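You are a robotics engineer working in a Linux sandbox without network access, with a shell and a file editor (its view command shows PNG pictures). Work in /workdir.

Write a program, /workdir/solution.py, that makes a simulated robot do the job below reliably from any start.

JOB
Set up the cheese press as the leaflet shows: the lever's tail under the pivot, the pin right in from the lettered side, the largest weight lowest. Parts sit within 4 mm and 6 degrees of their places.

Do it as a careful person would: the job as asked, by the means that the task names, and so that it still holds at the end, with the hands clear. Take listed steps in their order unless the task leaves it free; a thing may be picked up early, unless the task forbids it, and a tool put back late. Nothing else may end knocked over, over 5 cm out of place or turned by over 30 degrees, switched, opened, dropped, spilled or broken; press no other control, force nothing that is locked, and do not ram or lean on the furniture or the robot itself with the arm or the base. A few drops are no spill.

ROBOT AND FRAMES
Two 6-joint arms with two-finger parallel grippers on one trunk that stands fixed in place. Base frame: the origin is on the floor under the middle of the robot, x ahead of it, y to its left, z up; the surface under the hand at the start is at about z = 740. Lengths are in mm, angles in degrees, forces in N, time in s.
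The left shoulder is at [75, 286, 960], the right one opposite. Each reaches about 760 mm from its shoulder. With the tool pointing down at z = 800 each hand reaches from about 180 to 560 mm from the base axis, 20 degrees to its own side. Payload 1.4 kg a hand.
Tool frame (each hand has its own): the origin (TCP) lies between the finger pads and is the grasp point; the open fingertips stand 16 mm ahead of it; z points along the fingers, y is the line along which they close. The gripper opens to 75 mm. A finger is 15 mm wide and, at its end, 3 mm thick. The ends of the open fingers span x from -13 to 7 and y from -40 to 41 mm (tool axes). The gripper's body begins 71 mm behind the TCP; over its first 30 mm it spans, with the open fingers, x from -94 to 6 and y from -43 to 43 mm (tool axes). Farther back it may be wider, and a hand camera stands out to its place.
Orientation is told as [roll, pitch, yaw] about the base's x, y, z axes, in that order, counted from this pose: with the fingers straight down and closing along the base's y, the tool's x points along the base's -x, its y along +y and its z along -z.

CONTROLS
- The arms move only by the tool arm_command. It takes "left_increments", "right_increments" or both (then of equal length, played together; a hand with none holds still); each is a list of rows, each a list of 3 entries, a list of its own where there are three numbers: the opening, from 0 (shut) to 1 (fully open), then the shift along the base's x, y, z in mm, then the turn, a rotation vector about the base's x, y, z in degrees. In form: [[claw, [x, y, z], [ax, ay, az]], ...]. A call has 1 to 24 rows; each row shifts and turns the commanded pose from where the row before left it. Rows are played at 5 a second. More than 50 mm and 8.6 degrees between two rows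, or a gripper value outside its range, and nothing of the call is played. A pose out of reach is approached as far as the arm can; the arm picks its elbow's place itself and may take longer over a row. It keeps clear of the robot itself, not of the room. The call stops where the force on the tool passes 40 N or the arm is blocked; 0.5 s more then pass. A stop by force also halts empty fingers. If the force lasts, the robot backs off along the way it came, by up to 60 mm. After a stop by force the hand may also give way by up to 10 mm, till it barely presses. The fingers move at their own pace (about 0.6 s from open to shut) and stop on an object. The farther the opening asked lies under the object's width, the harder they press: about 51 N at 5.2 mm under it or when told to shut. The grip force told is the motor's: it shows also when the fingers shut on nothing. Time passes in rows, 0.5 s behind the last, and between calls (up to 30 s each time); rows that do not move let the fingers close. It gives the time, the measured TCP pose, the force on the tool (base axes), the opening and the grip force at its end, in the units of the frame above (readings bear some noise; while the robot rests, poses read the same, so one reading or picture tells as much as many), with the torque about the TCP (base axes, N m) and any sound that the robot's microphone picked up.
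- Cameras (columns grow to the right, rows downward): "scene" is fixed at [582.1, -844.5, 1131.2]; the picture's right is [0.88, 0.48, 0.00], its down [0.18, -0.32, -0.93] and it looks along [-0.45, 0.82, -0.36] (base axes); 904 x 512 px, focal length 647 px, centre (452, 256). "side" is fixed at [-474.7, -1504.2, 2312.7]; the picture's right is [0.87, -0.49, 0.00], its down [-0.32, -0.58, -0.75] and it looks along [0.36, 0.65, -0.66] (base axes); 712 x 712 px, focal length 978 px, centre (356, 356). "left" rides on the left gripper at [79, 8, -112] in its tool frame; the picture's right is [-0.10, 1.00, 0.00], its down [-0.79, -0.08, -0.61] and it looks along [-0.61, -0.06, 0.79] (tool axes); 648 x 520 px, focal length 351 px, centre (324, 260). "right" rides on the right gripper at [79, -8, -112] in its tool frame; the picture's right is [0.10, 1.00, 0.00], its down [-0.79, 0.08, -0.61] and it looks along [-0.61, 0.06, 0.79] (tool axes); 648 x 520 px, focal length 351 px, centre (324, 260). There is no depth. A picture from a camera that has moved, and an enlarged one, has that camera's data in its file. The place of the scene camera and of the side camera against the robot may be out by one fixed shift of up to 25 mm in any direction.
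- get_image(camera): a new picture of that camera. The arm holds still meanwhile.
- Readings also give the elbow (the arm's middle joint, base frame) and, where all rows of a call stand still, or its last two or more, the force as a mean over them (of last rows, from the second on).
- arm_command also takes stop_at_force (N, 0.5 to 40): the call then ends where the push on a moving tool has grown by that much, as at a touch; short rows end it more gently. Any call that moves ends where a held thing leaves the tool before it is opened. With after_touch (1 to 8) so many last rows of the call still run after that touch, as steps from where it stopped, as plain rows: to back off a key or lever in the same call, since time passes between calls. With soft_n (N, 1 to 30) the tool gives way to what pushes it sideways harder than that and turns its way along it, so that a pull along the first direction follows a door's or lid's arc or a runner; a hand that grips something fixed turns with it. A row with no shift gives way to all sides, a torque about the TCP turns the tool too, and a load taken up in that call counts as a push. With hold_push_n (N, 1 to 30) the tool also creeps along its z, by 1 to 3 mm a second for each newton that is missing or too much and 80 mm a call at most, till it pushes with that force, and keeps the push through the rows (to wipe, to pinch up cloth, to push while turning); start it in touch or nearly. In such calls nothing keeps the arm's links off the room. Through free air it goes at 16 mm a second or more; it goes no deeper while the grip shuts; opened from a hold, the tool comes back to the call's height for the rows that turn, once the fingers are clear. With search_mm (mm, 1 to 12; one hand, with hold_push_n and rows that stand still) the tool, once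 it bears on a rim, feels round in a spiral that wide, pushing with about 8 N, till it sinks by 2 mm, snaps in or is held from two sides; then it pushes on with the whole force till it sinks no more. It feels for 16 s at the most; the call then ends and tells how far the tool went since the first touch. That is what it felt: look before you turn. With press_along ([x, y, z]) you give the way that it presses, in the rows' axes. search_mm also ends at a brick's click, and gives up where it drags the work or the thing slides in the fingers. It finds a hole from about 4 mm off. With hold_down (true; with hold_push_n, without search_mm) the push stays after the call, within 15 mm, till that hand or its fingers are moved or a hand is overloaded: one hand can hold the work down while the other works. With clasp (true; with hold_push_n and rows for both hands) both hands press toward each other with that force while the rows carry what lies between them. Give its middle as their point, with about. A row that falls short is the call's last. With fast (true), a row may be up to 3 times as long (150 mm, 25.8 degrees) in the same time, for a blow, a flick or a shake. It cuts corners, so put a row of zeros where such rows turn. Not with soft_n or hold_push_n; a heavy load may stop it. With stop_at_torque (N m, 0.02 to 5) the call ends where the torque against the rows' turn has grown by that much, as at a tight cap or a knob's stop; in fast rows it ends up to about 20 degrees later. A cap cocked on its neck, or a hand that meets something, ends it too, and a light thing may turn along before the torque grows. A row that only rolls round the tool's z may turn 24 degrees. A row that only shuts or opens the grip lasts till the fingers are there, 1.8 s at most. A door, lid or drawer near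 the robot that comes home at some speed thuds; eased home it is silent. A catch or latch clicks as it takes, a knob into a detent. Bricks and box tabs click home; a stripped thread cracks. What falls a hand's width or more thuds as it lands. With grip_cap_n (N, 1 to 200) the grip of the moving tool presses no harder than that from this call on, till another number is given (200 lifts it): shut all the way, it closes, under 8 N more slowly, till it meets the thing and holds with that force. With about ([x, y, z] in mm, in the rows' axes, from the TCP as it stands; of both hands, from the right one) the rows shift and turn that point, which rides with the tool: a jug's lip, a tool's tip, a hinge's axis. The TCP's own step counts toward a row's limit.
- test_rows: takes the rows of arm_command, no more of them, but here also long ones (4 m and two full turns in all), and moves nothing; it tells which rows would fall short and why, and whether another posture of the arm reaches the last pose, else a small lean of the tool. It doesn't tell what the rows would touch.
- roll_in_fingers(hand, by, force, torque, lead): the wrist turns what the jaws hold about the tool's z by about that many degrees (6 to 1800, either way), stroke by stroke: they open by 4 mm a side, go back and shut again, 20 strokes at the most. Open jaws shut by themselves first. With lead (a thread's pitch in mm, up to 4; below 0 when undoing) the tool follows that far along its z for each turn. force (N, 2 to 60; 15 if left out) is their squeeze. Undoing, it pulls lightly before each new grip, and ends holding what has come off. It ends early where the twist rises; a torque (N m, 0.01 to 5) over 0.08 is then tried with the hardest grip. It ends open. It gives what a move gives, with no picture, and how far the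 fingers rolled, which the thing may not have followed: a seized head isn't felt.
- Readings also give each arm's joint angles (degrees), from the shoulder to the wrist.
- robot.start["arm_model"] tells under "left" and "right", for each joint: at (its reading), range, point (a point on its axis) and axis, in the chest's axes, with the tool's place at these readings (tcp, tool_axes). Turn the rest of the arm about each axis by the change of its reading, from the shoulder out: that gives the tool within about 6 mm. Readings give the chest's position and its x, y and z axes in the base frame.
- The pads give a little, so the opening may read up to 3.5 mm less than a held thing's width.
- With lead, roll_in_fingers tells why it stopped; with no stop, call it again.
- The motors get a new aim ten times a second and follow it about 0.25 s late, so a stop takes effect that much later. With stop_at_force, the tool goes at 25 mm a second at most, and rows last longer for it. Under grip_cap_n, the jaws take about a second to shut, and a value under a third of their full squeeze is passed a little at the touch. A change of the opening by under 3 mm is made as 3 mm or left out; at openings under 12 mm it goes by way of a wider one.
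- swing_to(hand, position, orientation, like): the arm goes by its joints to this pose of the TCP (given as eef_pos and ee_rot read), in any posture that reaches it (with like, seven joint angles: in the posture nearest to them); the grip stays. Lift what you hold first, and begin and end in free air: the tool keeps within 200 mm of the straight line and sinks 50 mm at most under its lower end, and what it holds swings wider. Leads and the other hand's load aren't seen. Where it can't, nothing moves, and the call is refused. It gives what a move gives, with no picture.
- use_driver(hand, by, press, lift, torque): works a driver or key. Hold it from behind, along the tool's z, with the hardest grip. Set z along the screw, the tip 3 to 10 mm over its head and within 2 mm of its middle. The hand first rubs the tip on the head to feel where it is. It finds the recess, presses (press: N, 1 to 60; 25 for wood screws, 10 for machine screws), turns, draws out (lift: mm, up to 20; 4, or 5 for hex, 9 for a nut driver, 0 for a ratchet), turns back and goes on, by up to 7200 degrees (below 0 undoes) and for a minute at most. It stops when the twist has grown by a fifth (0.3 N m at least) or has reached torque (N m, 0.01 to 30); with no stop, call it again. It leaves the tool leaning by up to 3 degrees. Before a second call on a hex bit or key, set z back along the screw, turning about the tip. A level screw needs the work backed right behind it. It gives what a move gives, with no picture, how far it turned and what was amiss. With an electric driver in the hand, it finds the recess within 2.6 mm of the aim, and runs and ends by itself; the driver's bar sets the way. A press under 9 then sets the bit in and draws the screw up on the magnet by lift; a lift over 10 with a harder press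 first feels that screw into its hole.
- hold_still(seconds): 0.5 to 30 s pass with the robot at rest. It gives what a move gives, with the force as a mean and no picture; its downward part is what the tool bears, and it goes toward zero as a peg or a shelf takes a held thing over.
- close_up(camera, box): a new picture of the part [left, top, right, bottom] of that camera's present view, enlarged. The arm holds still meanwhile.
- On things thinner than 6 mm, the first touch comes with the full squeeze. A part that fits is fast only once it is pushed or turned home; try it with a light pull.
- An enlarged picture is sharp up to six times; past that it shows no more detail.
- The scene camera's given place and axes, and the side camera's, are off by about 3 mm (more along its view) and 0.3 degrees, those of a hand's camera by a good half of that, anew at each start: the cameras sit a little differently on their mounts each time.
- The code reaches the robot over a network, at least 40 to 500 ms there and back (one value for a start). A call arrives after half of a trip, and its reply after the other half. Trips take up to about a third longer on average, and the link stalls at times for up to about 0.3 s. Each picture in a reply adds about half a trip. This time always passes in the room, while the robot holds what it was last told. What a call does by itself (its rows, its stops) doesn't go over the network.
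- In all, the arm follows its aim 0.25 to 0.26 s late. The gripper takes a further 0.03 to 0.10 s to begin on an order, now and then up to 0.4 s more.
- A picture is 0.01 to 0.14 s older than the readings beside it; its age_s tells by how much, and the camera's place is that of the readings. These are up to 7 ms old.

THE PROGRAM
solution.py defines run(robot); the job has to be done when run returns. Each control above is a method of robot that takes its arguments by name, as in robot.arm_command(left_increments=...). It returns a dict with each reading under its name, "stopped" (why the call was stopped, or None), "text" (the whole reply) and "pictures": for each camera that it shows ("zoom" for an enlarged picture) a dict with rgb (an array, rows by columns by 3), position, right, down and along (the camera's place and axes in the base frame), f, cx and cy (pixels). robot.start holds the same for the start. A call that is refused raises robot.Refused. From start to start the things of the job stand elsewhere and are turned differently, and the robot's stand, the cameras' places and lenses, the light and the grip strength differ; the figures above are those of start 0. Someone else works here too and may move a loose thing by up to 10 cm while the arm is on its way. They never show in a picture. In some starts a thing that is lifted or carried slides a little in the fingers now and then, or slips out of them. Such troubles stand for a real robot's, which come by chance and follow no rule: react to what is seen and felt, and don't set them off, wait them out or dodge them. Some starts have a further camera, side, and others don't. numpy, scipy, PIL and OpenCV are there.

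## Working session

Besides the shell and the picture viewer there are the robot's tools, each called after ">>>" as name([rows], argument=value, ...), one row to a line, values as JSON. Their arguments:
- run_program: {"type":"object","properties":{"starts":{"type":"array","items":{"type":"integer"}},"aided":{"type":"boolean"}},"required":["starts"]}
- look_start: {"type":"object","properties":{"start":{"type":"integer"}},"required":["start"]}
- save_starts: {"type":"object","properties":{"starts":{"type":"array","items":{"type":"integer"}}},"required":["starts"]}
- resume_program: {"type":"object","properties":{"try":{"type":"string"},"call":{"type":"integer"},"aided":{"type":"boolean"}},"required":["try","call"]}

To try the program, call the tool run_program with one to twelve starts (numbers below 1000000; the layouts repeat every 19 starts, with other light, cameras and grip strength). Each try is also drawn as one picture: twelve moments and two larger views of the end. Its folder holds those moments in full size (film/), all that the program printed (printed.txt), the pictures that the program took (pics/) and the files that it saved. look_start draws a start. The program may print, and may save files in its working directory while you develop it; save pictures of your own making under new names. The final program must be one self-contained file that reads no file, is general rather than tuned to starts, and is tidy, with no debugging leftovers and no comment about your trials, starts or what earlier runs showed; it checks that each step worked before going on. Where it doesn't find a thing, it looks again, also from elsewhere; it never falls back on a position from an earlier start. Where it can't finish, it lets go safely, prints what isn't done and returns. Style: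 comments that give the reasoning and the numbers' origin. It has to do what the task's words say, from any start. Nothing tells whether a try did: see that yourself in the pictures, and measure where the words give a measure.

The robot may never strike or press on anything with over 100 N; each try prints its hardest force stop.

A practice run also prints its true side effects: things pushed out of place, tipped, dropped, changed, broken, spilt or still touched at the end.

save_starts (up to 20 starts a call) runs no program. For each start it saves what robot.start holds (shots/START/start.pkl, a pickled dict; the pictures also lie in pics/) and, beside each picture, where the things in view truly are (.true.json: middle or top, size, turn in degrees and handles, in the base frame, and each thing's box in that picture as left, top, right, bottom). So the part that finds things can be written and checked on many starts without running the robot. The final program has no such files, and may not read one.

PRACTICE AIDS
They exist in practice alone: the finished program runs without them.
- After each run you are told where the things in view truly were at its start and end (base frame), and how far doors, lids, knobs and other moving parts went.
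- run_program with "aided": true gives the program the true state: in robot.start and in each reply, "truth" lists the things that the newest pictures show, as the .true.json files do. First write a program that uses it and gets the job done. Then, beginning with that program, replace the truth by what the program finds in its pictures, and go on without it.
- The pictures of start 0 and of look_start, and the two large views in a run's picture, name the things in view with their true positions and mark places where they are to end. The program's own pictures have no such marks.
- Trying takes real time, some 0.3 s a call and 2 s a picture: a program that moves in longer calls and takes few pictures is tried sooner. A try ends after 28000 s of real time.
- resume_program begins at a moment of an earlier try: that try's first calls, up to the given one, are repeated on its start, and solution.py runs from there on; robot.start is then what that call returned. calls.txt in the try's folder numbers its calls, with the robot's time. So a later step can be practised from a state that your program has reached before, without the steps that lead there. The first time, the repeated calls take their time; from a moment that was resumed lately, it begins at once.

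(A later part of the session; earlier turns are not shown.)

```bash
cd /workdir; cat src/f_world.py src/g_press.py
```

```text
# ------------------------------------------------------------------------------- finding and tracking

class World(Belief):
    """Finds the things in pictures and follows them."""
    GOOD = 0.5      # true fits mostly have a quality over 0.6, chance fits under 0.4
    SURE = 0.35     # the worth of one very good fit of a whole thing, or of two fair ones

    def solids(self, view, skip):
        """All that may stand in the way, in camera axes."""
        camera = inv(self.pose(view.camera))
        solids = [(SHAPES[name], camera @ self.pose(name), 0.5) for name in self.things() if name != skip]
        for hand in HANDS:
            joints, opening = self.posture[hand]
            solids.append((Balls(self.chains[hand].balls(joints)), camera, 5))
            if hand != skip:
                solids.append((hand_shape(opening), camera @ self.pose(hand), 1 if hand in view.camera else 4))
        return solids + [(TRUNK, camera @ self.chest, 5)]

    def fit(self, view, name):
        pose, rows = self.relative(name, view.camera)
        cov = rows @ self.cov @ rows.T + spread(0.5, 0.4)
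        return Fit(view, name, pose, cov, self.solids(view, name))

    def study(self, view):
        """Correct the belief from a picture; gives the fits of all things that should show in it.

        The plainest things go first: they correct the camera and so narrow the search for the rest.
        """
        self.assume(view.posture)
        camera = inv(self.pose(view.camera))
        lengths = {name: Outline(view, SHAPES[name], camera @ self.pose(name), self.solids(view, name), 60).length
                   for name in self.things()}
        names = [name for name in sorted(lengths, key=lengths.get, reverse=True) if lengths[name] > Fit.LEAST]
        fits = {}
        for name in names + names:
            if name not in fits or not fits[name].taken and any(fit.taken for fit in fits.values()):
                fits[name] = fit = self.fit(view, name)
                fit.taken = fit.quality > self.GOOD and self.observe(fit)
        return fits

    def floor(self, points):
        """Height of what lies under these points: table, parts board or the press's board."""
        heights = np.full(points.shape[:-1], TABLE)
        for name, (x0, x1, y, z) in FLOORS.items():
            if name in self.mean:
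                local = apply(inv(self.pose(name)), points)
                heights[(local[..., 0] > x0) & (local[..., 0] < x1) & (abs(local[..., 1]) < y)] = TABLE + z
        return heights

    def uncovered(self, view, name, height):
        """1 where the picture shows the level at this height, 0 where something known is in the way."""
        camera = self.pose(view.camera)
        pixels = np.stack(np.meshgrid(*(np.arange(2, size, 5) for size in view.size)), -1)
        rays = np.dstack([(pixels - view.centre) / view.focal, np.ones(pixels.shape[:2])])
        depths = (camera[2, 3] - height) / np.maximum(-rays @ camera[2, :3], 0.05)
        covered = hidden((rays * depths[..., None]).reshape(-1, 3), np.zeros(3), self.solids(view, name))
        return cv2.resize(np.float32(~covered).reshape(depths.shape), tuple(view.size))

    def candidates(self, view, name, search):
        """Sweep the thing over a part of the table; gives the few poses that the picture supports best."""
        shape, camera, rests = SHAPES[name], inv(self.pose(view.camera)), search.rests
        step = np.clip(shape.radius / 11, 2.5, 14)
        grid = np.meshgrid(*(spaced(a, b, step) for a, b in zip(*search.area)), TABLE + search.level)
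        places = np.stack(grid, -1).reshape(-1, 3)
        if name not in (*FLOORS, 'leaflet'):
            places[:, 2] = np.maximum(places[:, 2], self.floor(places))
        mask = self.uncovered(view, name, TABLE + search.level + 12 + apply(rests[0], shape.paint)[:, 2].mean())
        tint, found = np.dstack([view.colour(name) * mask, mask]), []
        around = np.vstack([circle(r * shape.radius, 0, 0.7 * shape.radius) for r in (0.2, 0.7)]) + Z * 10
        places = places[view.read(tint, view.project(apply(camera, places[:, None] + around)))[..., 0].any(1)]
        if not len(places):
            return [], step
        origins, cells = apply(camera, places), places[:, :2] // max(120, 1.5 * shape.radius) @ [1, 100]
        for rest in rests:
            turned = frame(turn=camera[:3, :3]) @ rest
            skin = origins[:, None] + apply(turned, thinned(shape.paint, 16))
            coloured, seen = view.read(tint, view.project(skin)).mean(1).T
            likely = (seen > 0.25) & (coloured > 0.5 * seen)
            for cell in np.unique(cells[likely]):
                chosen = np.flatnonzero((cells == cell) & likely)
                middle = origins[chosen[norm(origins[chosen] - origins[chosen].mean(0)).argmin()]]
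                outline = Outline(view, shape, frame(middle) @ turned, count=120)
                if outline.length > Fit.LEAST:
                    pixels = view.project(origins[chosen, None] + outline.points - middle)
                    scores = outline.edge_score(pixels, 0.7 * step * view.focal / norm(middle), mask)
                    scores = scores * np.sqrt(outline.share) + 0.3 * coloured[chosen] / seen[chosen]
                    found += [(scores[i], frame(places[chosen[i]]) @ rest) for i in np.argsort(-scores)[:3]]
        poses = []
        for _, pose in sorted(found, key=lambda entry: -entry[0])[:60]:
            corners = thinned(shape.skin, 8)
            if all(norm(apply(pose, corners) - apply(other, corners)).mean() > 3 * step for other in poses):
                poses.append(pose)
        return poses[:4], step

    def find(self, name, views, searches, least=0.0, sweeps=None):
        """Search the pictures (or so many of them) for a thing, and enter it where all agree best, if well enough."""
        best, posture = None, self.posture
        for search, view in ((search, view) for search in searches for view in views[:sweeps]):
            self.assume(view.posture)
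            poses, step = self.candidates(view, name, search)
            for pose in poses:
                twin, (height, tilt) = self.copy(), search.doubt
                twin.set(name, pose, spread([100, 100, height], [tilt, tilt, 8]))
                # Where it lies in the picture is known to a step, however far off the camera may be.
                twin.constrain(name, view.camera, twin.relative(name, view.camera)[0], [step, step, 3 * step], 90)
                merit = twin.support(view, name, 0.3, first=True)
                if merit:
                    merit += sum(twin.support(other, name, 0.15) for other in views if other is not view)
                # A search with more freedom always fits a little better, so it has to do clearly better.
                if merit > least * (1.25 if best and search is not winner else 1):
                    best, least, winner = twin, merit, search
            if best and least > self.SURE:
                break
        if best:
            vars(self).update(vars(best))
        self.assume(posture)
        return best is not None

    def support(self, view, name, least, first=False):
        """Take in what a picture shows of one thing, if at least this share of it; gives how much that is worth."""
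        self.assume(view.posture)
        fit = self.fit(view, name)
        taken = fit.quality > self.GOOD and fit.share > least and (not first or fit.telling()) and self.observe(fit)
        return (fit.quality - self.GOOD) * fit.share if taken else 0


# Poses in which a thing may rest, the standard deviations of its height and tilt from them, the corners of
# the area to sweep, and the height over the table of what it rests on, if that is no board.
Search = namedtuple('Search', 'rests doubt area level')
EVERYWHERE = ((120, -640), (820, 640))
# The turns by which a tall part falls over.  The lever then lies on its side, or on an edge and its collar.
FALLS = {'mold': [90 * X], 'plunger': [90 * X, 90 * Y], 'lever': [82 * X, -82 * X]}


def rests(name, tips=(0 * X,), step=None):
    """The thing tipped by each of these turns and set on a floor, at yaws that move its rim by a search step."""
    shape, upright = SHAPES[name], not np.any(tips)
    period = 360 if not upright else 1 if name in ROUND else 180 if name == 'plunger' or 'board' in name else 360
    yaws = np.arange(0, period, step or np.clip(600 / shape.radius, 3, 10))
    poses = [spin(yaw) @ frame(turn=tip) for tip in tips for yaw in yaws]
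    return [raised(pose, -apply(pose, shape.skin)[:, 2].min()) for pose in poses]


def searches(name, doubt=(2, 2), area=EVERYWHERE, level=0):
    """The ways in which a thing may lie, the likeliest first: on its foot, fallen over, or propped up."""
    found = [Search(rests(name), doubt, area, level)]
    if name in FALLS:
        found.append(Search(rests(name, FALLS[name]), np.hypot(doubt, (4, 5)), area, level))
    if name in ROUND:
        found.append(Search(rests(name, [12 * X, 24 * X, 36 * X], 30), np.hypot(doubt, (6, 7)), area, level))
    return found


# --------------------------------------------------------------------------- grips and places of the parts

ORDER = ('pan', 'plate', 'mold', 'follower', 'plunger', 'lever', 'pin', *WEIGHTS)     # the leaflet's steps
# The stack on the press's axis: what a part sits in, the height of its foot over the table, how deep it
# goes in, and the gap round it.
STACK = {'pan': ('base', 22, 9, 1.0), 'plate': ('pan', 26.5, 14, 1.5), 'mold': ('plate', 31.6, 15.5, 1.3),
         'follower': ('mold', 76.4, 23.5, 1.0), 'plunger': ('follower', 88.7, 24, 0.5)}
PIVOT = np.array([-83.0, 0, 0])     # under the pivot, in the base's axes
AXIS = np.array([0.7, 0, 0])        # the stack is kept a little away from the post, where the lever has no room to spare
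HOLE = np.array([0, 0, 62.0])       # the middle of the plunger's holes, in its axes
PIN_HEIGHT = STACK['plunger'][1] + HOLE[2]
PAD = np.array([-2.0, 0, 9])        # the middle of the finger pads, in the tool's axes
TIPS = np.array([[5.3, 0, 15.8], [-5.6, 0, 15.8]])
HOVER = 48.0                        # from so far the fingertips clear the top of any part by 10 mm

SUPPORTS = {**{name: STACK[name][0] for name in STACK}, 'lever': 'plunger', 'pin': 'plunger', **dict.fromkeys(WEIGHTS, 'lever')}

Grip = namedtuple('Grip', 'pose width cost firm')   # the tool's pose in the part's axes; firm enough to fit it by?


def pinches(place, closing, width, cost=0.0, leans=(-15, 0, 12, 22, 30, 37, 43, 48, 55), firm=True):
    """Grips whose fingertips come down to a place: either way round, and leaning more or less to reach far."""
    grips = []
    for y in (closing, -closing):
        for lean in leans:
            axes = np.transpose([np.cross(y, -Z), y, -Z]) @ rot(-lean * Y)
            depth = ((TIPS - PAD) @ axes[2]).min()
            grips.append(Grip(frame(place - depth * Z - axes @ PAD, axes), width, cost + (lean / 40) ** 2, firm))
    return grips


# Wide parts are taken by their wall.  The lever balances near x = 55, and the pin must be held far back
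# on its head if the fingers are not to meet the plunger first.
GRIPS = {'pan': pinches([0, 60.6, 6.5], Y, 3.2), 'plate': pinches([0, 49.5, 10], Y, 3),
         'mold': pinches([0, 44.85, 52], Y, 3.7), 'follower': pinches([0, 0, 18], Y, 40),
         'plunger': pinches([0, 0, 48], Y, 34) + pinches([0, 0, 40], X, 28, 0.7),
         'lever': [grip for x in (40, 55, 70, 85, 100, 115) for grip in pinches([x, 0, 10], Y, 16, ((x - 55) / 35) ** 2)],
         'pin': [grip for x in (-11, -13, -15, -17) for grip in pinches([x, 0, -6], Y, 20.8, ((x + 11) / 7) ** 2)],
         **{name: pinches([0, 0, 2.5], Y, 2 * radius) for name, radius in WEIGHTS.items()}}
# A part that has fallen over is taken with the hand leaning one way, and stands once it leans the other way.
# The lever then has only its spike to offer.
RIGHTING = (-55, -48, -42, 62, 70)
GRIPS['mold'] += pinches([0, 44.85, 52], Y, 3.7, 0, RIGHTING)
GRIPS['plunger'] += pinches([0, 0, 48], Y, 34, 0, RIGHTING) + pinches([0, 0, 40], X, 28, 0.7, RIGHTING)
GRIPS['lever'] += pinches([SPIKE, 0, 42], X, 8, 4, (55, *RIGHTING), False)


def opening_to_take(width):
    return min(75, width + 18)


def opening_to_leave(width):
    """A finger outside the plate's wall has only 4 mm of room in the pan."""
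    return min(75, width + (6 if width < 10 else 12))


def backed(tools, distance):
    """Tool poses drawn back from a grip: upwards, as far as the plane between the fingers allows."""
    y, z = tools[..., :3, 1], tools[..., :3, 2]
    tools = tools.copy()
    tools[..., :3, 3] += distance * unit(Z - y * y[..., 2:] - 0.05 * z)
    return tools


def likenesses(name):
    """Turns after which a part looks the same."""
    if name == 'pin':
        return hinge(np.zeros(3), X, np.arange(0, 360, 60))
    return spin(np.arange(0, 360, 15 if name in ROUND else 180 if name == 'plunger' else 360))


def liberties(name):
    """Turns that do not matter once a part is in its place, and what each costs."""
    if name == 'pin':
        rolls = np.arange(-45, 46, 15)
        return hinge(np.zeros(3), X, rolls), abs(rolls) / 15
    return likenesses(name), np.zeros(len(likenesses(name)))


# A part passes its stops in turn, moving against `out`.  It leaves one when its leading point is within the
# slack along each of the stop's axes.  At a tight stop it may be in touch, and must not be pushed for long.
Stop = namedtuple('Stop', 'pose point out slack tight')
LOOSE = 4.0     # slack in a direction in which the part is guided anyway


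def approach(seat, depth, gap, point=ORIGIN, out=Z):
    """Stops on a straight way to the mouth of a hole of this depth, with this gap across.

    The steps shrink towards the mouth, which gives the arm's error time to die down.
    """
    gate = 0.55 + 0.4 * np.asarray(gap)
    return [Stop(seat @ frame((depth + distance) * out), point, out, np.where(out, along, gate + more), False)
            for distance, more, along in ((20, 7, 8), (11, 2.5, 3), (6, 1, 2.5), (2.5, 0, 1.6))]


def entry(seat, depth, point=ORIGIN, out=Z):
    """Stops within the hole, so close that a jam brings no more than some 20 N; the last lies 1 mm too deep."""
    return [Stop(seat @ frame(distance * out), point, out, np.where(out, 2.4, LOOSE), True)
            for distance in spaced(depth - 6, -1, 9)]


def drawn(place, target, most):
    """The place moved towards a target, by so much at the most."""
    return place + unit(target - place) * min(norm(target - place), most)


def route_stack(world, name):
    """A part goes in on the axis of the one below.  Then it is drawn to the press's, or the gaps would add up."""
    below, height, depth, gap = STACK[name]
    place = world.relative(below, 'base')[0][:3, 3] * [1, 1, 0]
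    mouth, inside, seat = (world.pose('base') @ frame(drawn(place, AXIS, most) + Z * height)
                           for most in (0.2 * gap, 2.5, np.inf))
    last = Stop(seat @ frame(-Z), HOLE * (name == 'plunger'), Z, np.array([1.3, 1.3, 2.4]), True)
    return [*approach(mouth, depth, gap), *entry(inside, depth)[:-1], last]


def spike_seat(world, name):
    """The collar is 26 high, and each weight 14."""
    return world.pose('lever') @ frame([SPIKE, 0, 26 + 14 * list(WEIGHTS).index(name)])


def route_weight(world, name):
    """Once it is on the spike, a weight draws the lever, and with it the whole stack, to the middle of the press."""
    seat, depth = spike_seat(world, name), 48 - 14 * list(WEIGHTS).index(name)
    pull = apply(inv(seat) @ world.pose('base'), AXIS + [SPIKE, 0, PIN_HEIGHT + 62 - depth]) * [1, 1, 0]
    stops = entry(seat @ frame(Z + drawn(ORIGIN, pull, 2.5)), depth - 1)
    if name == 'large weight':
        stops[-2] = stops[-2]._replace(slack=np.array([1.3, 1.3, 2.4]))
    return approach(seat, depth, 2.0) + stops


def fork_of(world):
    """The middle of the plunger's holes as a pose in the base's axes, with x pointing away from the post."""
    plunger = world.relative('plunger', 'base')[0]
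    return plunger @ frame(HOLE, 180 * (plunger[0, 0] < 0) * Z)


def trapped(world, name):
    """Whether a part can no longer be lifted out: the lever holds the plunger down, and the pin holds the lever."""
    return world.parent.get({'plunger': 'lever', 'lever': 'pin'}.get(name)) == 'plunger'


def route_lever(world, name):
    """The lever drops into the fork with its tail short of the post, and draws the fork to the middle of the press.

    Raised by 7 mm and dipping by 7 degrees, it then slides under the pivot with over 4 mm to spare above and
    below, so it does not drag the plunger along.  At last it levels out with the holes in line.
    """
    fork = fork_of(world)
    place = AXIS[0] if trapped(world, name) else np.clip(fork[0, 3], -0.3, 2.6)     # the slot ends at -1
    level = frame([place, 0, PIN_HEIGHT])

    def lever(hole, shift, dip):
        return world.pose('base') @ hole @ frame(shift, -dip * Y) @ frame(-12 * Z)

    above = lever(frame(fork[:3, 3], yaw_of(fork) * Z), [35, 0, 11], 0)
    sinking = [entry(between(above, lever(level, [35, 0, 11], 0), share), 15, -35 * X)[index]
               for index, share in enumerate((0.2, 0.6, 1))]
    sinking[-1] = sinking[-1]._replace(slack=np.array([LOOSE, 1.0, 2.4]))
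    slot, tail, middle = lever(level, [3, 0, 7], 7), np.array([-97, 0, 12]), np.array([70, 0, 12])
    return [*approach(above, 15, [8, 0.7, 0], -35 * X), *sinking,
            *approach(slot, 24, [0, 1, 4], tail, X)[2:], *entry(slot, 24, tail, X),
            Stop(lever(level, 2.5 * Z, 2), middle, Z, np.array([0.8, 1.2, 2.0]), False),
            Stop(lever(level, -Z, 0), middle, Z, np.array([1.1, 1.3, 2.4]), True)]


def route_pin(world, name):
    """The pin is aimed at the plunger's hole.

    Inside, the light plunger follows the pin wherever that strays, so the aim then lies half way to where
    the lever's hole is when all stands level.  The head only just meets the fork, which would give way.
    """
    fork, tip = fork_of(world), 42 * X
    place = np.array([np.clip(world.relative('lever', 'base')[0][0, 3], -0.5, 2), fork[1, 3], PIN_HEIGHT])
    level = frame(place, angle_about(Z, X, place - PIVOT) * Z)
    mouth, seat = (world.pose('base') @ between(fork, level, share) @ frame(-17 * Y, 90 * Z) for share in (0.2, 0.5))
    last = Stop(seat @ frame(X), tip, -X, np.array([2.6, LOOSE, LOOSE]), True)
    return [*approach(mouth, 42, 1.5, tip, -X), *entry(seat, 42, tip, -X)[:-2], last]


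def route_home(world, name, turn=UPRIGHT):
    """The stops by which a part goes to its place as the press stands now, turned by one of its liberties."""
    route = {'lever': route_lever, 'pin': route_pin}.get(name, route_stack if name in STACK else route_weight)
    return [stop._replace(pose=stop.pose @ turn) for stop in route(world, name)]


def turn_now(world, name):
    """The liberty that is nearest to the way in which a part is turned at present."""
    turns = liberties(name)[0]
    return turns[norm(rotvec(inv(route_home(world, name)[-1].pose @ turns) @ world.pose(name))).argmin()]


def route_down(spot):
    """The stops by which a part is put down in the open."""
    return [Stop(raised(spot, height), ORIGIN, Z, np.array([8, 8, slack]), height < 0)
            for height, slack in ((25, 8), (5, 3), (-1, 2.0))]


def fault(world, name):
    """How far a part is from its place; under 1, it is well within the 4 mm and 6 degrees that the job allows.

    The pin's taper finds the lever's hole from 3 mm off, so lever and plunger must be nearer along the lever.
    Across it, the spike strays 1.7 times as far as the middle of the lever.
    """
    stop = route_home(world, name)[-1]
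    seat = stop.pose @ frame((stop.slack @ abs(stop.out) - 1.3) * stop.out)
    if name in WEIGHTS:
        seat = spike_seat(world, name)
    pose = inv(seat) @ world.pose(name)
    allowed = {'plunger': (1.9, 3, 3), 'lever': (1.7, 1.8, 4), 'pin': (2.3, 3.3, 3.3)}.get(name, (3.3, 3.3, 3))
    shift = (apply(pose, stop.point) - stop.point) / allowed
    axes = [2] if name in ROUND else [0] if name == 'pin' else [0, 2]
    turn = np.degrees(np.arccos(min(1, *abs(pose[axes, axes]))))
    return max(norm(shift[:2]), abs(shift[2]), turn / 4.5)
```

```bash
cd /workdir; cat src/h_planner.py src/i_arm.py
```

```text
# ---------------------------------------------------------------------------------------- planning

# A part goes home, turned by `pose`, or it is put down at `pose` to be taken again in another grip.
Plan = namedtuple('Plan', 'cost hand grip likeness home pose')


class Planner:
    """Chooses hands, grips and ways.  A cost of 1 is a slight drawback; one of 4 is near the limit."""
    REGRIP = 7.0    # the cost of putting a part down on the way
    WIDE = 20.0     # room wanted in passing: the arm's error, and the corners that it cuts

    def __init__(self, world):
        self.world, self.fixtures = world, [(TRUNK, world.chest)]
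        self.random = np.random.default_rng(0)

    def obstacles(self, skip):
        return self.fixtures + [(SHAPES[name], self.world.pose(name)) for name in self.world.things() if name != skip]

    @staticmethod
    def gaps(balls, obstacles):
        """Room round each ball (..., 4), told up to 30 mm."""
        centres, radii = balls[..., :3].reshape(-1, 3), balls[..., 3].ravel()
        gaps = np.minimum(centres[:, 2] - TABLE - radii, 30)
        for shape, pose in obstacles:
            near = norm(centres - apply(pose, shape.middle)) < shape.radius + radii + 30
            if near.any():
                gaps[near] = np.minimum(gaps[near], shape.distance(apply(inv(pose), centres[near])) - radii[near])
        return gaps.reshape(balls.shape[:-1])

    def body(self, hand, joints, carried):
        """The arm's balls, with those that its tool carries, at these joint readings."""
        world, chain = self.world, self.world.chains[hand]
        true = world.bent(hand, joints)
        balls = np.concatenate([chain.balls(true), np.broadcast_to(carried, true.shape[:-1] + carried.shape)], -2)
        balls[..., -len(carried):, :3] = apply(chain.tool(true), carried[:, :3])
        balls[..., :3] = apply(world.mean[hand + ' root'], balls[..., :3])
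        return balls

    def strain(self, hand, tools):
        """The cost of holding the tool at these poses, for the joints' limits and the arm's reach."""
        joints, spare = self.world.joints_for(hand, tools)
        freedom = self.world.chains[hand].freedom(joints)
        cost = ((15 - freedom).clip(0) / 7) ** 2 + ((35 - spare).clip(0) / 16) ** 2
        return np.where((freedom < 2.5) | (spare < 4), np.inf, cost), joints

    def handling(self, hand, name, routes, grips, opening):
        """The cost of each route (r, s, 4, 4) of a part in each grip, with the move to or from its last pose."""
        costs, obstacles = np.full((len(routes), len(grips)), np.inf), self.obstacles(name)
        for index, grip in enumerate(grips):
            tools = routes @ grip.pose
            strain, joints = self.strain(hand, np.concatenate([tools, backed(tools[:, -1:], HOVER)], 1))
            able = np.isfinite(strain).all(1)
            if able.any():
                carried = hand_balls(opening(grip.width), HANDS[hand])
                if opening is opening_to_leave:
                    shut = hand_balls(grip.width, HANDS[hand])
                    carried = np.vstack([carried, shut[shut[:, 2] > -40]])
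                balls = self.body(hand, joints[able], carried)
                gaps = self.gaps(balls, obstacles)
                if opening is opening_to_take:
                    own = SHAPES[name].distance(apply(grip.pose, carried[:, :3])) - carried[:, 3]
                    gaps[..., -len(own):] = np.minimum(gaps[..., -len(own):], own + 5)
                # The fingertips are steered by sight; the farther a part is from them, the more room it needs.
                far = norm(balls[0, 0, :, :3] - apply(tools[able][0, 0], TIPS[0]))
                wanted, least = np.minimum(0.15 * far - 1, self.WIDE), np.minimum(0.04 * far - 2, 5)
                lack = ((wanted - gaps) / (wanted - least)).max((1, 2)).clip(0)
                costs[able, index] = np.where(lack > 1, np.inf, 4 * lack ** 2 + strain[able].max(1))
        return costs

    def spots(self, name):
        """Poses in which a part can stand firmly on the boards or on the table between them."""
        world, shape = self.world, SHAPES[name]
        covered = np.vstack([apply(world.pose(floor), SHAPES[floor].skin) for floor in FLOORS if floor in world.mean])
        low, high = covered.min(0) + 25, covered.max(0) - 25
        places = np.stack(np.meshgrid(spaced(low[0], high[0], 35), spaced(low[1], high[1], 35), 0), -1).reshape(-1, 3)
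        places[:, 2] = world.floor(places)
        level = world.floor(places[:, None] + circle(min(shape.radius, 45), 0, 15)) == places[:, 2:]
        rests = spin(np.arange(0, 360, 20)) @ frame(-np.r_[shape.middle[:2], shape.skin[:, 2].min()])
        poses = np.array([frame(place) @ rest for place in places[level.all(1)] for rest in rests])
        # Raised by 15 mm, a part is still within 12 mm of any block that it would stand on or touch.
        skin = apply(poses, thinned(shape.skin, 120)) + 15 * Z
        bounds = ConvexHull(covered[:, :2]).equations
        within = (skin[..., :2] @ bounds[:, :2].T + bounds[:, 2]).max((1, 2)) < -5
        return poses[within & (self.gaps(np.insert(skin, 3, 0, -1), self.obstacles(name)).min(1) > 12)]

    def choose(self, name, holder=None, home=True, whim=0):
        """The best way on for a part that lies about, or that a hand holds in a grip (hand, grip).

        With a whim, costs are changed by chance, so that what has failed is not simply repeated.
        """
        world, grips, like = self.world, GRIPS[name], likenesses(name)
        starts = {}     # for each hand: grips, their costs at the start, and the likenesses that give those
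        if holder:
            starts[holder[0]] = [holder[1]], np.zeros(1), like[:1]
        for hand in () if holder else HANDS:
            costs = self.handling(hand, name, (world.pose(name) @ like)[:, None], grips, opening_to_take)
            costs += whim * self.random.random(costs.shape) + whim * self.random.random(len(grips))
            starts[hand] = grips, costs.min(0) + [grip.cost for grip in grips], like[costs.argmin(0)]

        def best(routes, extras, poses, home):
            plans = [Plan(np.inf, *[None] * 5)]
            for hand, (grips, costs, likes) in starts.items():
                able = np.flatnonzero(np.isfinite(costs) & [grip.firm or not home for grip in grips])
                totals = self.handling(hand, name, routes, [grips[i] for i in able], opening_to_leave)
                totals += costs[able] + extras[:, None]
                if totals.size:
                    route, grip = np.unravel_index(totals.argmin(), totals.shape)
                    plans.append(Plan(totals.min(), hand, grips[able[grip]], likes[able[grip]], home, poses[route]))
            return min(plans, key=lambda plan: plan.cost)

        plans = []
        if home:
            turns, extras = liberties(name)
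            routes = thinned(np.array([stop.pose for stop in route_home(world, name)]), 4) @ turns[:, None]
            plans.append(best(routes, extras, turns, True))
        if not home or plans[0].cost > self.REGRIP:
            spots = self.spots(name)[:, None]
            onward = np.full(len(spots), np.inf if home else 0)
            for hand in HANDS if home else ():
                ends = (self.handling(hand, name, routes, grips, opening_to_leave) + extras[:, None]).min(0)
                able = np.flatnonzero(np.isfinite(ends) & [grip.firm for grip in grips])
                again = self.handling(hand, name, spots, [grips[i] for i in able], opening_to_take)
                totals = again + ends[able] + [grips[i].cost for i in able]
                onward = np.minimum(onward, totals.min(1, initial=np.inf))
            spots, onward = spots[np.isfinite(onward)], onward[np.isfinite(onward)]
            way = norm(spots[:, 0, :3, 3] - world.pose(name)[:3, 3]) / 1000
            plans.append(best(spots, onward + way + self.REGRIP, spots[:, 0], False))
        plan = min(plans, key=lambda plan: plan.cost)
        if not np.isfinite(plan.cost):
            raise Failure(f'no hand can reach the {name} and bring it on')
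        return plan

    def way(self, hand, tool, opening, load=None):
        """Joint readings by way of which the tool comes to a pose: the lowest clear ones, or the least tight."""
        world, chain = self.world, self.world.chains[hand]
        other = next(name for name in HANDS if name != hand)
        parked = self.body(other, world.posture[other][0], hand_balls(75, HANDS[other]))
        trunk, *obstacles = self.obstacles(load) + [(Balls(parked), frame())]
        carried = np.vstack([hand_balls(width, HANDS[hand]) for width in {opening, round(world.posture[hand][1])}])
        if load:
            skin = apply(world.relative(load, hand)[0], thinned(SHAPES[load].skin, 150))
            carried = np.vstack([carried, np.insert(skin, 3, 0, -1)])
        tools = np.array([world.pose(hand), tool])

        def gaps(balls):
            """The load, made of balls without a radius, need not keep the guard's distance from the trunk."""
            return np.minimum(self.gaps(balls, obstacles), self.gaps(balls, [trunk]) + 20 * (balls[..., 3] == 0))

        def lifted(pose, pull, height):
            """Joint readings for the pose at a height, leaning outwards if it is hard to reach there."""
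            pose = frame([pull, 0, height - pose[2, 3]]) @ pose
            leans = np.arange(0, 41, 5)
            axis = unit(np.cross(pose[:3, 3] - chain.points[0], Z))
            strain, joints = self.strain(hand, hinge(pose[:3, 3], axis, leans) @ pose)
            return joints[(strain + (leans / 20) ** 2).argmin()] if np.isfinite(strain).any() else None

        ends = np.array([world.posture[hand][0], world.joints_for(hand, tool)[0].clip(chain.low + 2, chain.high - 2)])
        end_balls = self.body(hand, ends, carried)
        end_gaps = gaps(end_balls)
        ways, top = [ends], tools[:, 2, 3].max()
        for pull in (0, -50, 50, -100, 100):
            for height in np.arange(top, max(top + 70, 1040), 22):
                ups = [lifted(pose, pull, height) for pose in tools]
                if all(up is not None for up in ups):
                    ways.append(np.array([ends[0], *ups, ends[1]]))
        best, least = None, np.inf
        for way in ways:
            joints = np.vstack([np.linspace(a, b, 2 + int(abs(b - a).max() / 2)) for a, b in zip(way, way[1:])])
            balls = self.body(hand, joints, carried)
            # Near either end a ball needs no more room than it has there.
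            wanted = (end_gaps[:, None] - 2 + 0.3 * (norm(balls[..., :3] - end_balls[:, None, :, :3]) - 40).clip(0)).min(0)
            lack = (np.minimum(wanted, self.WIDE) - gaps(balls)).max()
            if lack < least - 1:
                best, least = way, lack
            if least < 1:
                break
        if least > 0.75 * self.WIDE:
            raise Failure(f'the {hand} arm has no clear way')
        return best


# ------------------------------------------------------------------------------------------ motion

class Arm:
    """Moves one arm.

    The tool rests some millimetres off its aim and strays by about half a millimetre with each move.
    So every move is a change from the present readings, and a fine one is repeated until it is good.
    """
    QUICK, GENTLE = 34.0, 6.0   # greatest steps of a row, in mm; 5.5 mm count as a degree, as in a row's limits

    def __init__(self, robot, world, hand):
        self.robot, self.world, self.hand = robot, world, hand
        self.opening = 75.0     # what the fingers are told
        self.gripped = 0.0      # what they read when they took hold of a part
        self.force = ORIGIN     # on the tool, as last read

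    def gap(self):
        return self.world.posture[self.hand][1]

    def holds(self):
        """Whether the fingers still stand about as far apart as when they took hold."""
        return self.gap() > 0.8 * self.gripped - 1.5

    def send(self, steps, **options):
        rows = [[self.opening / 75, step[:3].tolist(), step[3:].tolist()] for step in np.array(steps)]
        try:
            reply = self.robot.arm_command(**{self.hand + '_increments': rows}, **options)
        except self.robot.Refused as refusal:
            raise Failure(f'the {self.hand} arm refuses to move ({refusal})')
        short = any('out of reach' in key for key in reply)
        if short:
            self.recall(reply)
        self.world.assume(self.world.posture_of(reply))
        self.force = np.array(reply[self.hand + '_wrist_force'])
        if short or reply['stopped']:
            raise Failure(f"the {self.hand} arm stopped short ({reply['stopped'] or 'out of reach'})")
        if not self.holds():
            raise Failure(f'the {self.hand} hand has lost its hold')

    def recall(self, reply):
        """Bring an aim that is out of reach back to the tool; otherwise each later call would end at its first row."""
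        place, turn, joints = (list(reply[self.hand + key]) for key in ('_eef_pos', '_ee_rot', '_joint angles'))
        try:
            reply.update(self.robot.swing_to(hand=self.hand, position=place, orientation=turn, like=joints))
        except self.robot.Refused as refusal:
            print(f'The {self.hand} arm stays at its limit: {refusal}')

    def follow(self, legs, pace):
        """Go along lines of joint readings, easing in and out of each, and let the arm come to rest."""
        def steps_of(joints):
            tools = self.world.chains[self.hand].tool(joints)
            return np.array([difference(a, b) for a, b in zip(tools, tools[1:])])

        calls = [[]]
        for leg in legs:
            steps = steps_of(leg)
            rows = np.pi / 2 * len(steps) * max(norm(steps[:, :3]).max(), 5.5 * norm(steps[:, 3:]).max()) / pace
            pieces = int(rows // 19) + 1    # a call has 24 rows at the most
            eased = (1 - np.cos(np.linspace(0, np.pi, int(rows / pieces) + 3))) / 2
            for piece in range(pieces if rows > 0.01 else 0):
                shares = (piece + eased) / pieces * len(steps)
                if len(calls[-1]) + len(eased) > 22:
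                    calls.append([])
                calls[-1].extend(steps_of(np.transpose([np.interp(shares, range(len(leg)), joint) for joint in leg.T])))
        calls[-1].extend(np.zeros((2, 6)))
        for steps in calls:
            self.send(steps)

    def travel(self, way):
        self.follow([np.linspace(a, b, 5) for a, b in zip(way, way[1:])], self.QUICK)

    def glide(self, tool):
        """Move the tool gently in a straight line, as far as the joints allow."""
        chain = self.world.chains[self.hand]
        line = np.array([between(self.world.pose(self.hand), tool, share) for share in np.linspace(0, 1, 7)])
        self.follow([self.world.joints_for(self.hand, line)[0].clip(chain.low + 1, chain.high - 1)], self.GENTLE)

    def lower(self):
        """Go straight down until what is held touches something."""
        with suppress(Failure):
            self.send([np.r_[-15 * Z, ORIGIN]] * 24, stop_at_force=10)

    def grip(self, opening):
        """Move the fingers; gives the opening that they come to."""
        self.opening, self.gripped = opening, 0.0
        self.send(np.zeros((4, 6)))
        return self.gap()
```

```bash
cd /workdir; sed -n 1,260p src/j_job.py
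```

```text
# ----------------------------------------------------------------------------------------- the job

class Job:
    # Tool poses (x, y, z, lean, yaw) from which the left hand sees its half of the table; the right hand
    # takes their mirror images.  They pass over the press's post and short of the leaflet.
    LOOKOUTS = [(330, 300, 1020, 15, 0), (400, 440, 1005, 0, -75), (440, 290, 1000, 0, -90), (400, 150, 1000, 0, -100)]
    PARKING = (260, 430, 1000, 0, 0)
    TROUBLES = 10   # so many things may go wrong with one part before the job is given up
    JAMS = 7        # so often a part is led to the same hole in one go
    FRICTION = 4.5  # by so much the aim can turn back before the joints follow
    # How a held part may slip from one picture to the next: most easily by pivoting between the pads.
    SLIP = spread([0.3, 0.2, 0.3], [0.25, 0.6, 0.25])
    # How far a touch may move a part in the press against the one below: a third of its play.
    PLAY = {**dict.fromkeys(ORDER, spread([0.4, 0.4, 0.05], [0.1, 0.1, 0.4])),
            'plunger': spread([0.3, 0.3, 0.5], [0.7, 0.7, 1.0]), 'lever': spread([0.3, 0.3, 0.15], [0.5, 0.7, 1.0])}

    def __init__(self, robot):
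        self.robot, self.world = robot, World(robot.start)
        self.planner = Planner(self.world)
        self.arms = {hand: Arm(robot, self.world, hand) for hand in HANDS}
        self.parked, self.lost, self.done = set(), set(), []
        self.hand = 'left'      # the hand at work
        self.part = None        # the part that it is busy with
        self.held = None        # its grip, if it holds the part
        self.close = False      # whether it is down among the things
        self.lead = ORIGIN      # how far its aim has run ahead of the part since that last moved freely
        self.view = None        # the last picture
        self.mends = 8          # how often parts may still be put right that were in their places once

    @property
    def arm(self):
        return self.arms[self.hand]

    # Getting about

    @staticmethod
    def lookout(hand, x, y, z, lean, yaw):
        return frame([x, HANDS[hand] * y, z], rot(HANDS[hand] * yaw * Z) @ rot(-lean * Y) @ DOWN)

    def park(self, hand):
        if hand not in self.parked:
            way = self.planner.way(hand, self.lookout(hand, *self.PARKING), 75)
            self.arms[hand].opening = 75
            self.arms[hand].travel(way)
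            self.parked.add(hand)

    def go_to(self, hand, tool, opening, load=None, short=0):
        """Travel to a tool pose, or stop so far short of it, with the other arm out of the way."""
        for other in HANDS.keys() - {hand}:
            self.park(other)
        self.hand = hand
        self.parked.discard(hand)
        way = self.planner.way(hand, tool, opening, load)
        while short and len(way) > 1 and norm(self.world.flange(hand, way[-1])[:3, 3] - tool[:3, 3]) < short:
            back = way[-2] - way[-1]
            way = way[:-1] if norm(back) < 2 else np.vstack([way[:-1], way[-1] + unit(back)])
        self.arm.opening = 0 if load else opening
        self.arm.travel(way)

    # Looking

    def picture(self, camera):
        self.view = View(camera, self.robot.get_image(camera=camera)['pictures'][camera], self.world.posture)
        return self.view

    def survey(self):
        """Look over the table with both hands, and find everything on it."""
        world, views = self.world, {hand: [] for hand in HANDS}
        for hand in reversed(HANDS):
            for lookout in self.LOOKOUTS:
                self.go_to(hand, self.lookout(hand, *lookout), 75)
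                views[hand].append(self.picture(hand))
                world.support(self.view, hand, 0)   # the fingers tell how the camera sits
        self.park('left')
        left, right = views['left'] + views['right'], views['right'] + views['left']
        scene, now = self.picture('scene'), world.posture
        # Large plain things come first and put the arms right.  Then the boards tell where the rest can lie.
        stages = [((8, 3), [('mold', right), ('follower', right), ('pan', left), ('plate', left), ('lever', left)]),
                  ((0.5, 0.1), [('base', right[3::-1] + left[:4]), ('right board', right[:4]), ('left board', left[:4])]),
                  ((2, 2), [(name, right) for name in (*WEIGHTS, 'pin', 'plunger', 'holder')]),
                  ((0.5, 0.1), [('leaflet', [scene] + left[::-1])])]
        halves = {'right board': ((120, -640), (820, 0)), 'left board': ((120, 0), (820, 640))}
        for doubt, wanted in stages:
            for name, pictures in wanted:
                if not world.find(name, pictures, searches(name, doubt, halves.get(name, EVERYWHERE))):
                    self.lost.add(name)
            for view in right + [scene]:
                world.study(view)
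        world.assume(now)
        self.planner.fixtures += [(shape, world.pose(name)) for name, shape in RESTS.items() if name in world.mean]

    def look(self, name=None):
        """Take a picture with the hand at work; gives the fits.  The named part may have shifted a little."""
        if name:
            self.world.loosen(name, spread(0.3, 0.3))
        return self.world.study(self.picture(self.hand))

    def zoom(self, camera, point, reach):
        """Take an enlarged picture that reaches so far to either side of a point; gives the fits."""
        whole = self.robot.start['pictures'][camera]
        point = apply(inv(self.world.pose(camera + ' camera')), point)
        size, scale = np.array(whole['rgb'].shape[1::-1]), whole['f'] / max(point[2], 1)
        half = size * np.clip(reach * scale / size[0], 1 / 12, 1 / 2)
        centre = np.clip(point[:2] * scale + [whole['cx'], whole['cy']], half, size - half)
        reply = self.robot.close_up(camera=camera, box=np.r_[centre - half, centre + half].round().astype(int).tolist())
        self.view = View(camera, reply['pictures']['zoom'], self.world.posture)
        return self.world.study(self.view)

    def glance(self, name):
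        """Look at a thing and its surroundings with the scene camera, which sees them from another side."""
        return self.zoom('scene', apply(self.world.pose(name), SHAPES[name].middle), SHAPES[name].radius + 110)

    def seen(self, fits, name, doubt=spread(6, 8), about=None):
        """Whether the last picture shows the thing, if need be somewhat off its place."""
        if name in fits and fits[name].taken:
            return True
        twin = self.world.copy()
        twin.loosen(name, doubt, about)
        if not twin.support(self.view, name, 0.1):
            return False
        vars(self.world).update(vars(twin))
        return True

    def sees(self, name):
        """Whether a part is about where it was, by the hand's camera or else by the scene camera."""
        middle, reach = apply(self.world.pose(name), SHAPES[name].middle), SHAPES[name].radius + 30
        return (self.seen(self.look(name), name) or self.seen(self.zoom(self.hand, middle, reach), name, spread(1, 1))
                or self.seen(self.glance(name), name, spread(1, 1)))

    def searches_near(self, name):
        """Someone may move a thing by 100 mm.  One that was dropped may also lie on the press, up to its top."""
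        place = self.world.pose(name)[:2, 3]
        if name == 'base':
            return searches(name, (0.5, 0.1), (place - 130, place + 130))
        found, axis = searches(name, (3, 4), (place - 150, place + 150)), self.world.pose('base')[:2, 3]
        if norm(place - axis) < 130:
            top = max([0] + [self.world.pose(part)[2, 3] + SHAPES[part].skin[:, 2].max() - TABLE for part in self.done])
            for level in np.arange(top, 30, -25):
                found += searches(name, (12, 6), (axis - 60, axis + 60), level)
        return found

    def locate(self, name):
        """Find a thing anew: near its last place from where the hand is, then from the lookouts, then anywhere."""
        world, known = self.world, name in self.world.mean
        near = self.searches_near(name) if known else []
        place = world.pose(name)[:3, 3] if known else np.array([400, 0, TABLE])

        def aside(entry):
            camera = self.lookout(entry[0], *entry[1]) @ world.mean[entry[0] + ' camera']
            return -unit(apply(inv(camera), place))[2] + 0.3 * (entry[0] != self.hand)

        views = []
        for hand, lookout in [(self.hand, None)] + sorted(((hand, pose) for hand in HANDS for pose in self.LOOKOUTS), key=aside):
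            if lookout:
                self.go_to(hand, self.lookout(hand, *lookout), 75)
            self.look()
            views.insert(0, self.view)
            if len(views) < 5 and world.find(name, views, near, world.SURE / (1 + len(views)), 1):
                break
        else:
            if not world.find(name, views, searches(name, (0.5, 0.1) if name == 'base' else (3, 4))):
                raise Failure(f'the {name} is nowhere to be seen')
        self.lost.discard(name)

    def lose(self, name, why):
        self.lost.add(name)
        raise Failure(f'the {name} {why}')

    # Leading a held part

    def tool_for(self, name, pose):
        """Where the tool has to be for the part that it holds to have this pose."""
        return pose @ inv(self.world.relative(name, self.hand)[0])

    def miss(self, name, stop):
        """The shift of the stop's point and the turn that would bring the part there, in the stop's axes."""
        return difference(inv(stop.pose) @ self.world.pose(name) @ frame(stop.point), frame(stop.point))

    def excess(self, name, stop):
        """By how much the part is farther from a stop than it may be; to be past it is no fault."""
        miss = self.miss(name, stop)
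        shift = miss[:3] - max(0, miss[:3] @ stop.out) * stop.out
        return max(*(abs(shift) - stop.slack), norm(miss[3:]) - 2.5)

    def station(self, name):
        """The number of the stop on its way home at which a part is; 0 if it is not in the press."""
        route = route_home(self.world, name, turn_now(self.world, name))
        gaps = [norm(self.miss(name, stop)) for stop in route]
        return np.argmin(gaps) if min(gaps) < 15 else 0

    def shake(self, name):
        """Allow for what a touch may have done to the parts in the press other than this one."""
        world = self.world
        for part in self.done:
            if part != name:
                world.loosen(part, self.PLAY[part])
        if 'lever' in self.done and name != 'lever':
            # However the plunger moves, the lever's tail stays in the slot and under the pivot.
            tail = np.array([[0, 1, 0, 0, 0, np.radians(PIVOT[0])], [0, 0, 1, 0, -np.radians(PIVOT[0]), 0]])
            world.update('lever', 'base', frame((PIN_HEIGHT - 12) * Z), tail, np.array([0, 0.6]), np.eye(2) * 0.7 ** 2)
        if 'lever' in self.done and 'pin' not in self.lost:
            # A pin in both cheeks lies along their holes.  That tells its distance from a camera, and so its depth.
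            pin = world.relative('pin', 'plunger')[0]
            if norm(pin[:3, 3] - HOLE) < 33:
                lean = np.degrees(np.cross(pin[:3, 0], Y * np.sign(pin[1, 0])))
                along = frame(HOLE + pin[1, 3] * Y, rot(lean) @ pin[:3, :3])
                world.constrain('pin', 'plunger', along, [0.6, 90, 0.6], [1.3, 90, 1.3])

    def watch(self, name, touch=False, point=ORIGIN):
        """Look at the held part, and at a point of it more closely if it is one of the small parts; gives the fits."""
        world = self.world
        world.loosen(name, self.SLIP * (4 if touch else 1), PAD)
        if touch:
            self.shake(name)
        whole = fits = self.look()
        if name == 'pin':   # of which the whole picture shows too little
            fits = self.zoom(self.hand, apply(world.pose(name), point), 60)
        if not self.seen(fits, name, 10 ** 2 * self.SLIP, PAD):
            self.seen(fits, name, 25 ** 2 * self.SLIP, PAD)
        if self.close and name in ('plunger', 'lever', *WEIGHTS):
            self.zoom(self.hand, apply(world.pose(name), point), 60)
        return whole

    def step(self, name, stop, least=0, most=np.inf):
        """Move the held part towards a stop, advancing by no less and no more than so much.

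        The joints stick and slip, so small corrections overshoot: they are made only in part.
        """
        change = self.miss(name, stop)
        ahead = -change[:3] @ stop.out
        across = change[:3] + ahead * stop.out
        change[:3] = across - unit(across) * min(0.3 * norm(across), 0.5) - np.clip(ahead, least, most) * stop.out
        change[3:] -= unit(change[3:]) * min(norm(change[3:]), 0.4)
        now = inv(stop.pose) @ self.world.pose(name) @ frame(stop.point)
        aim = stop.pose @ nudged(now, change)
        self.arm.glide(self.tool_for(name, aim @ frame(-stop.point)))
        self.watch(name, stop.tight or least < 0, stop.point)
        self.lead = self.lead + aim[:3, 3] - apply(self.world.pose(name), stop.point)

    def relax(self):
        """Take back the aim's lead, with which the arm presses like a spring, as far as friction does not hold it."""
        spring = self.lead - drawn(ORIGIN, self.lead, self.FRICTION)
        if norm(spring) > 1.5:
            self.lead = self.lead - spring
            self.arm.send([np.r_[-spring / 3, ORIGIN]] * 3)

    def freed(self):
        """The part has moved freely.  If that was upwards, the aim has to cross the friction again on the way down."""
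        self.lead = np.clip(self.lead[2], 0, self.FRICTION) * Z

    def reach(self, name, aim):
        """Bring the held part to the stop that aim() gives; False if something holds it up.

        Each mm of lead presses with 2.5 N from above, and with a fraction of that from the side.  The force
        readings bear up to 7 N of friction, so they are only a last guard.  In a hole, only the depth has to be met.
        """
        for tries in range(5):
            self.step(name, aim(), most=3 if tries and aim().tight else np.inf)
            if norm(self.arm.force * [0.6, 0.6, 1]) > 14:
                return False
```

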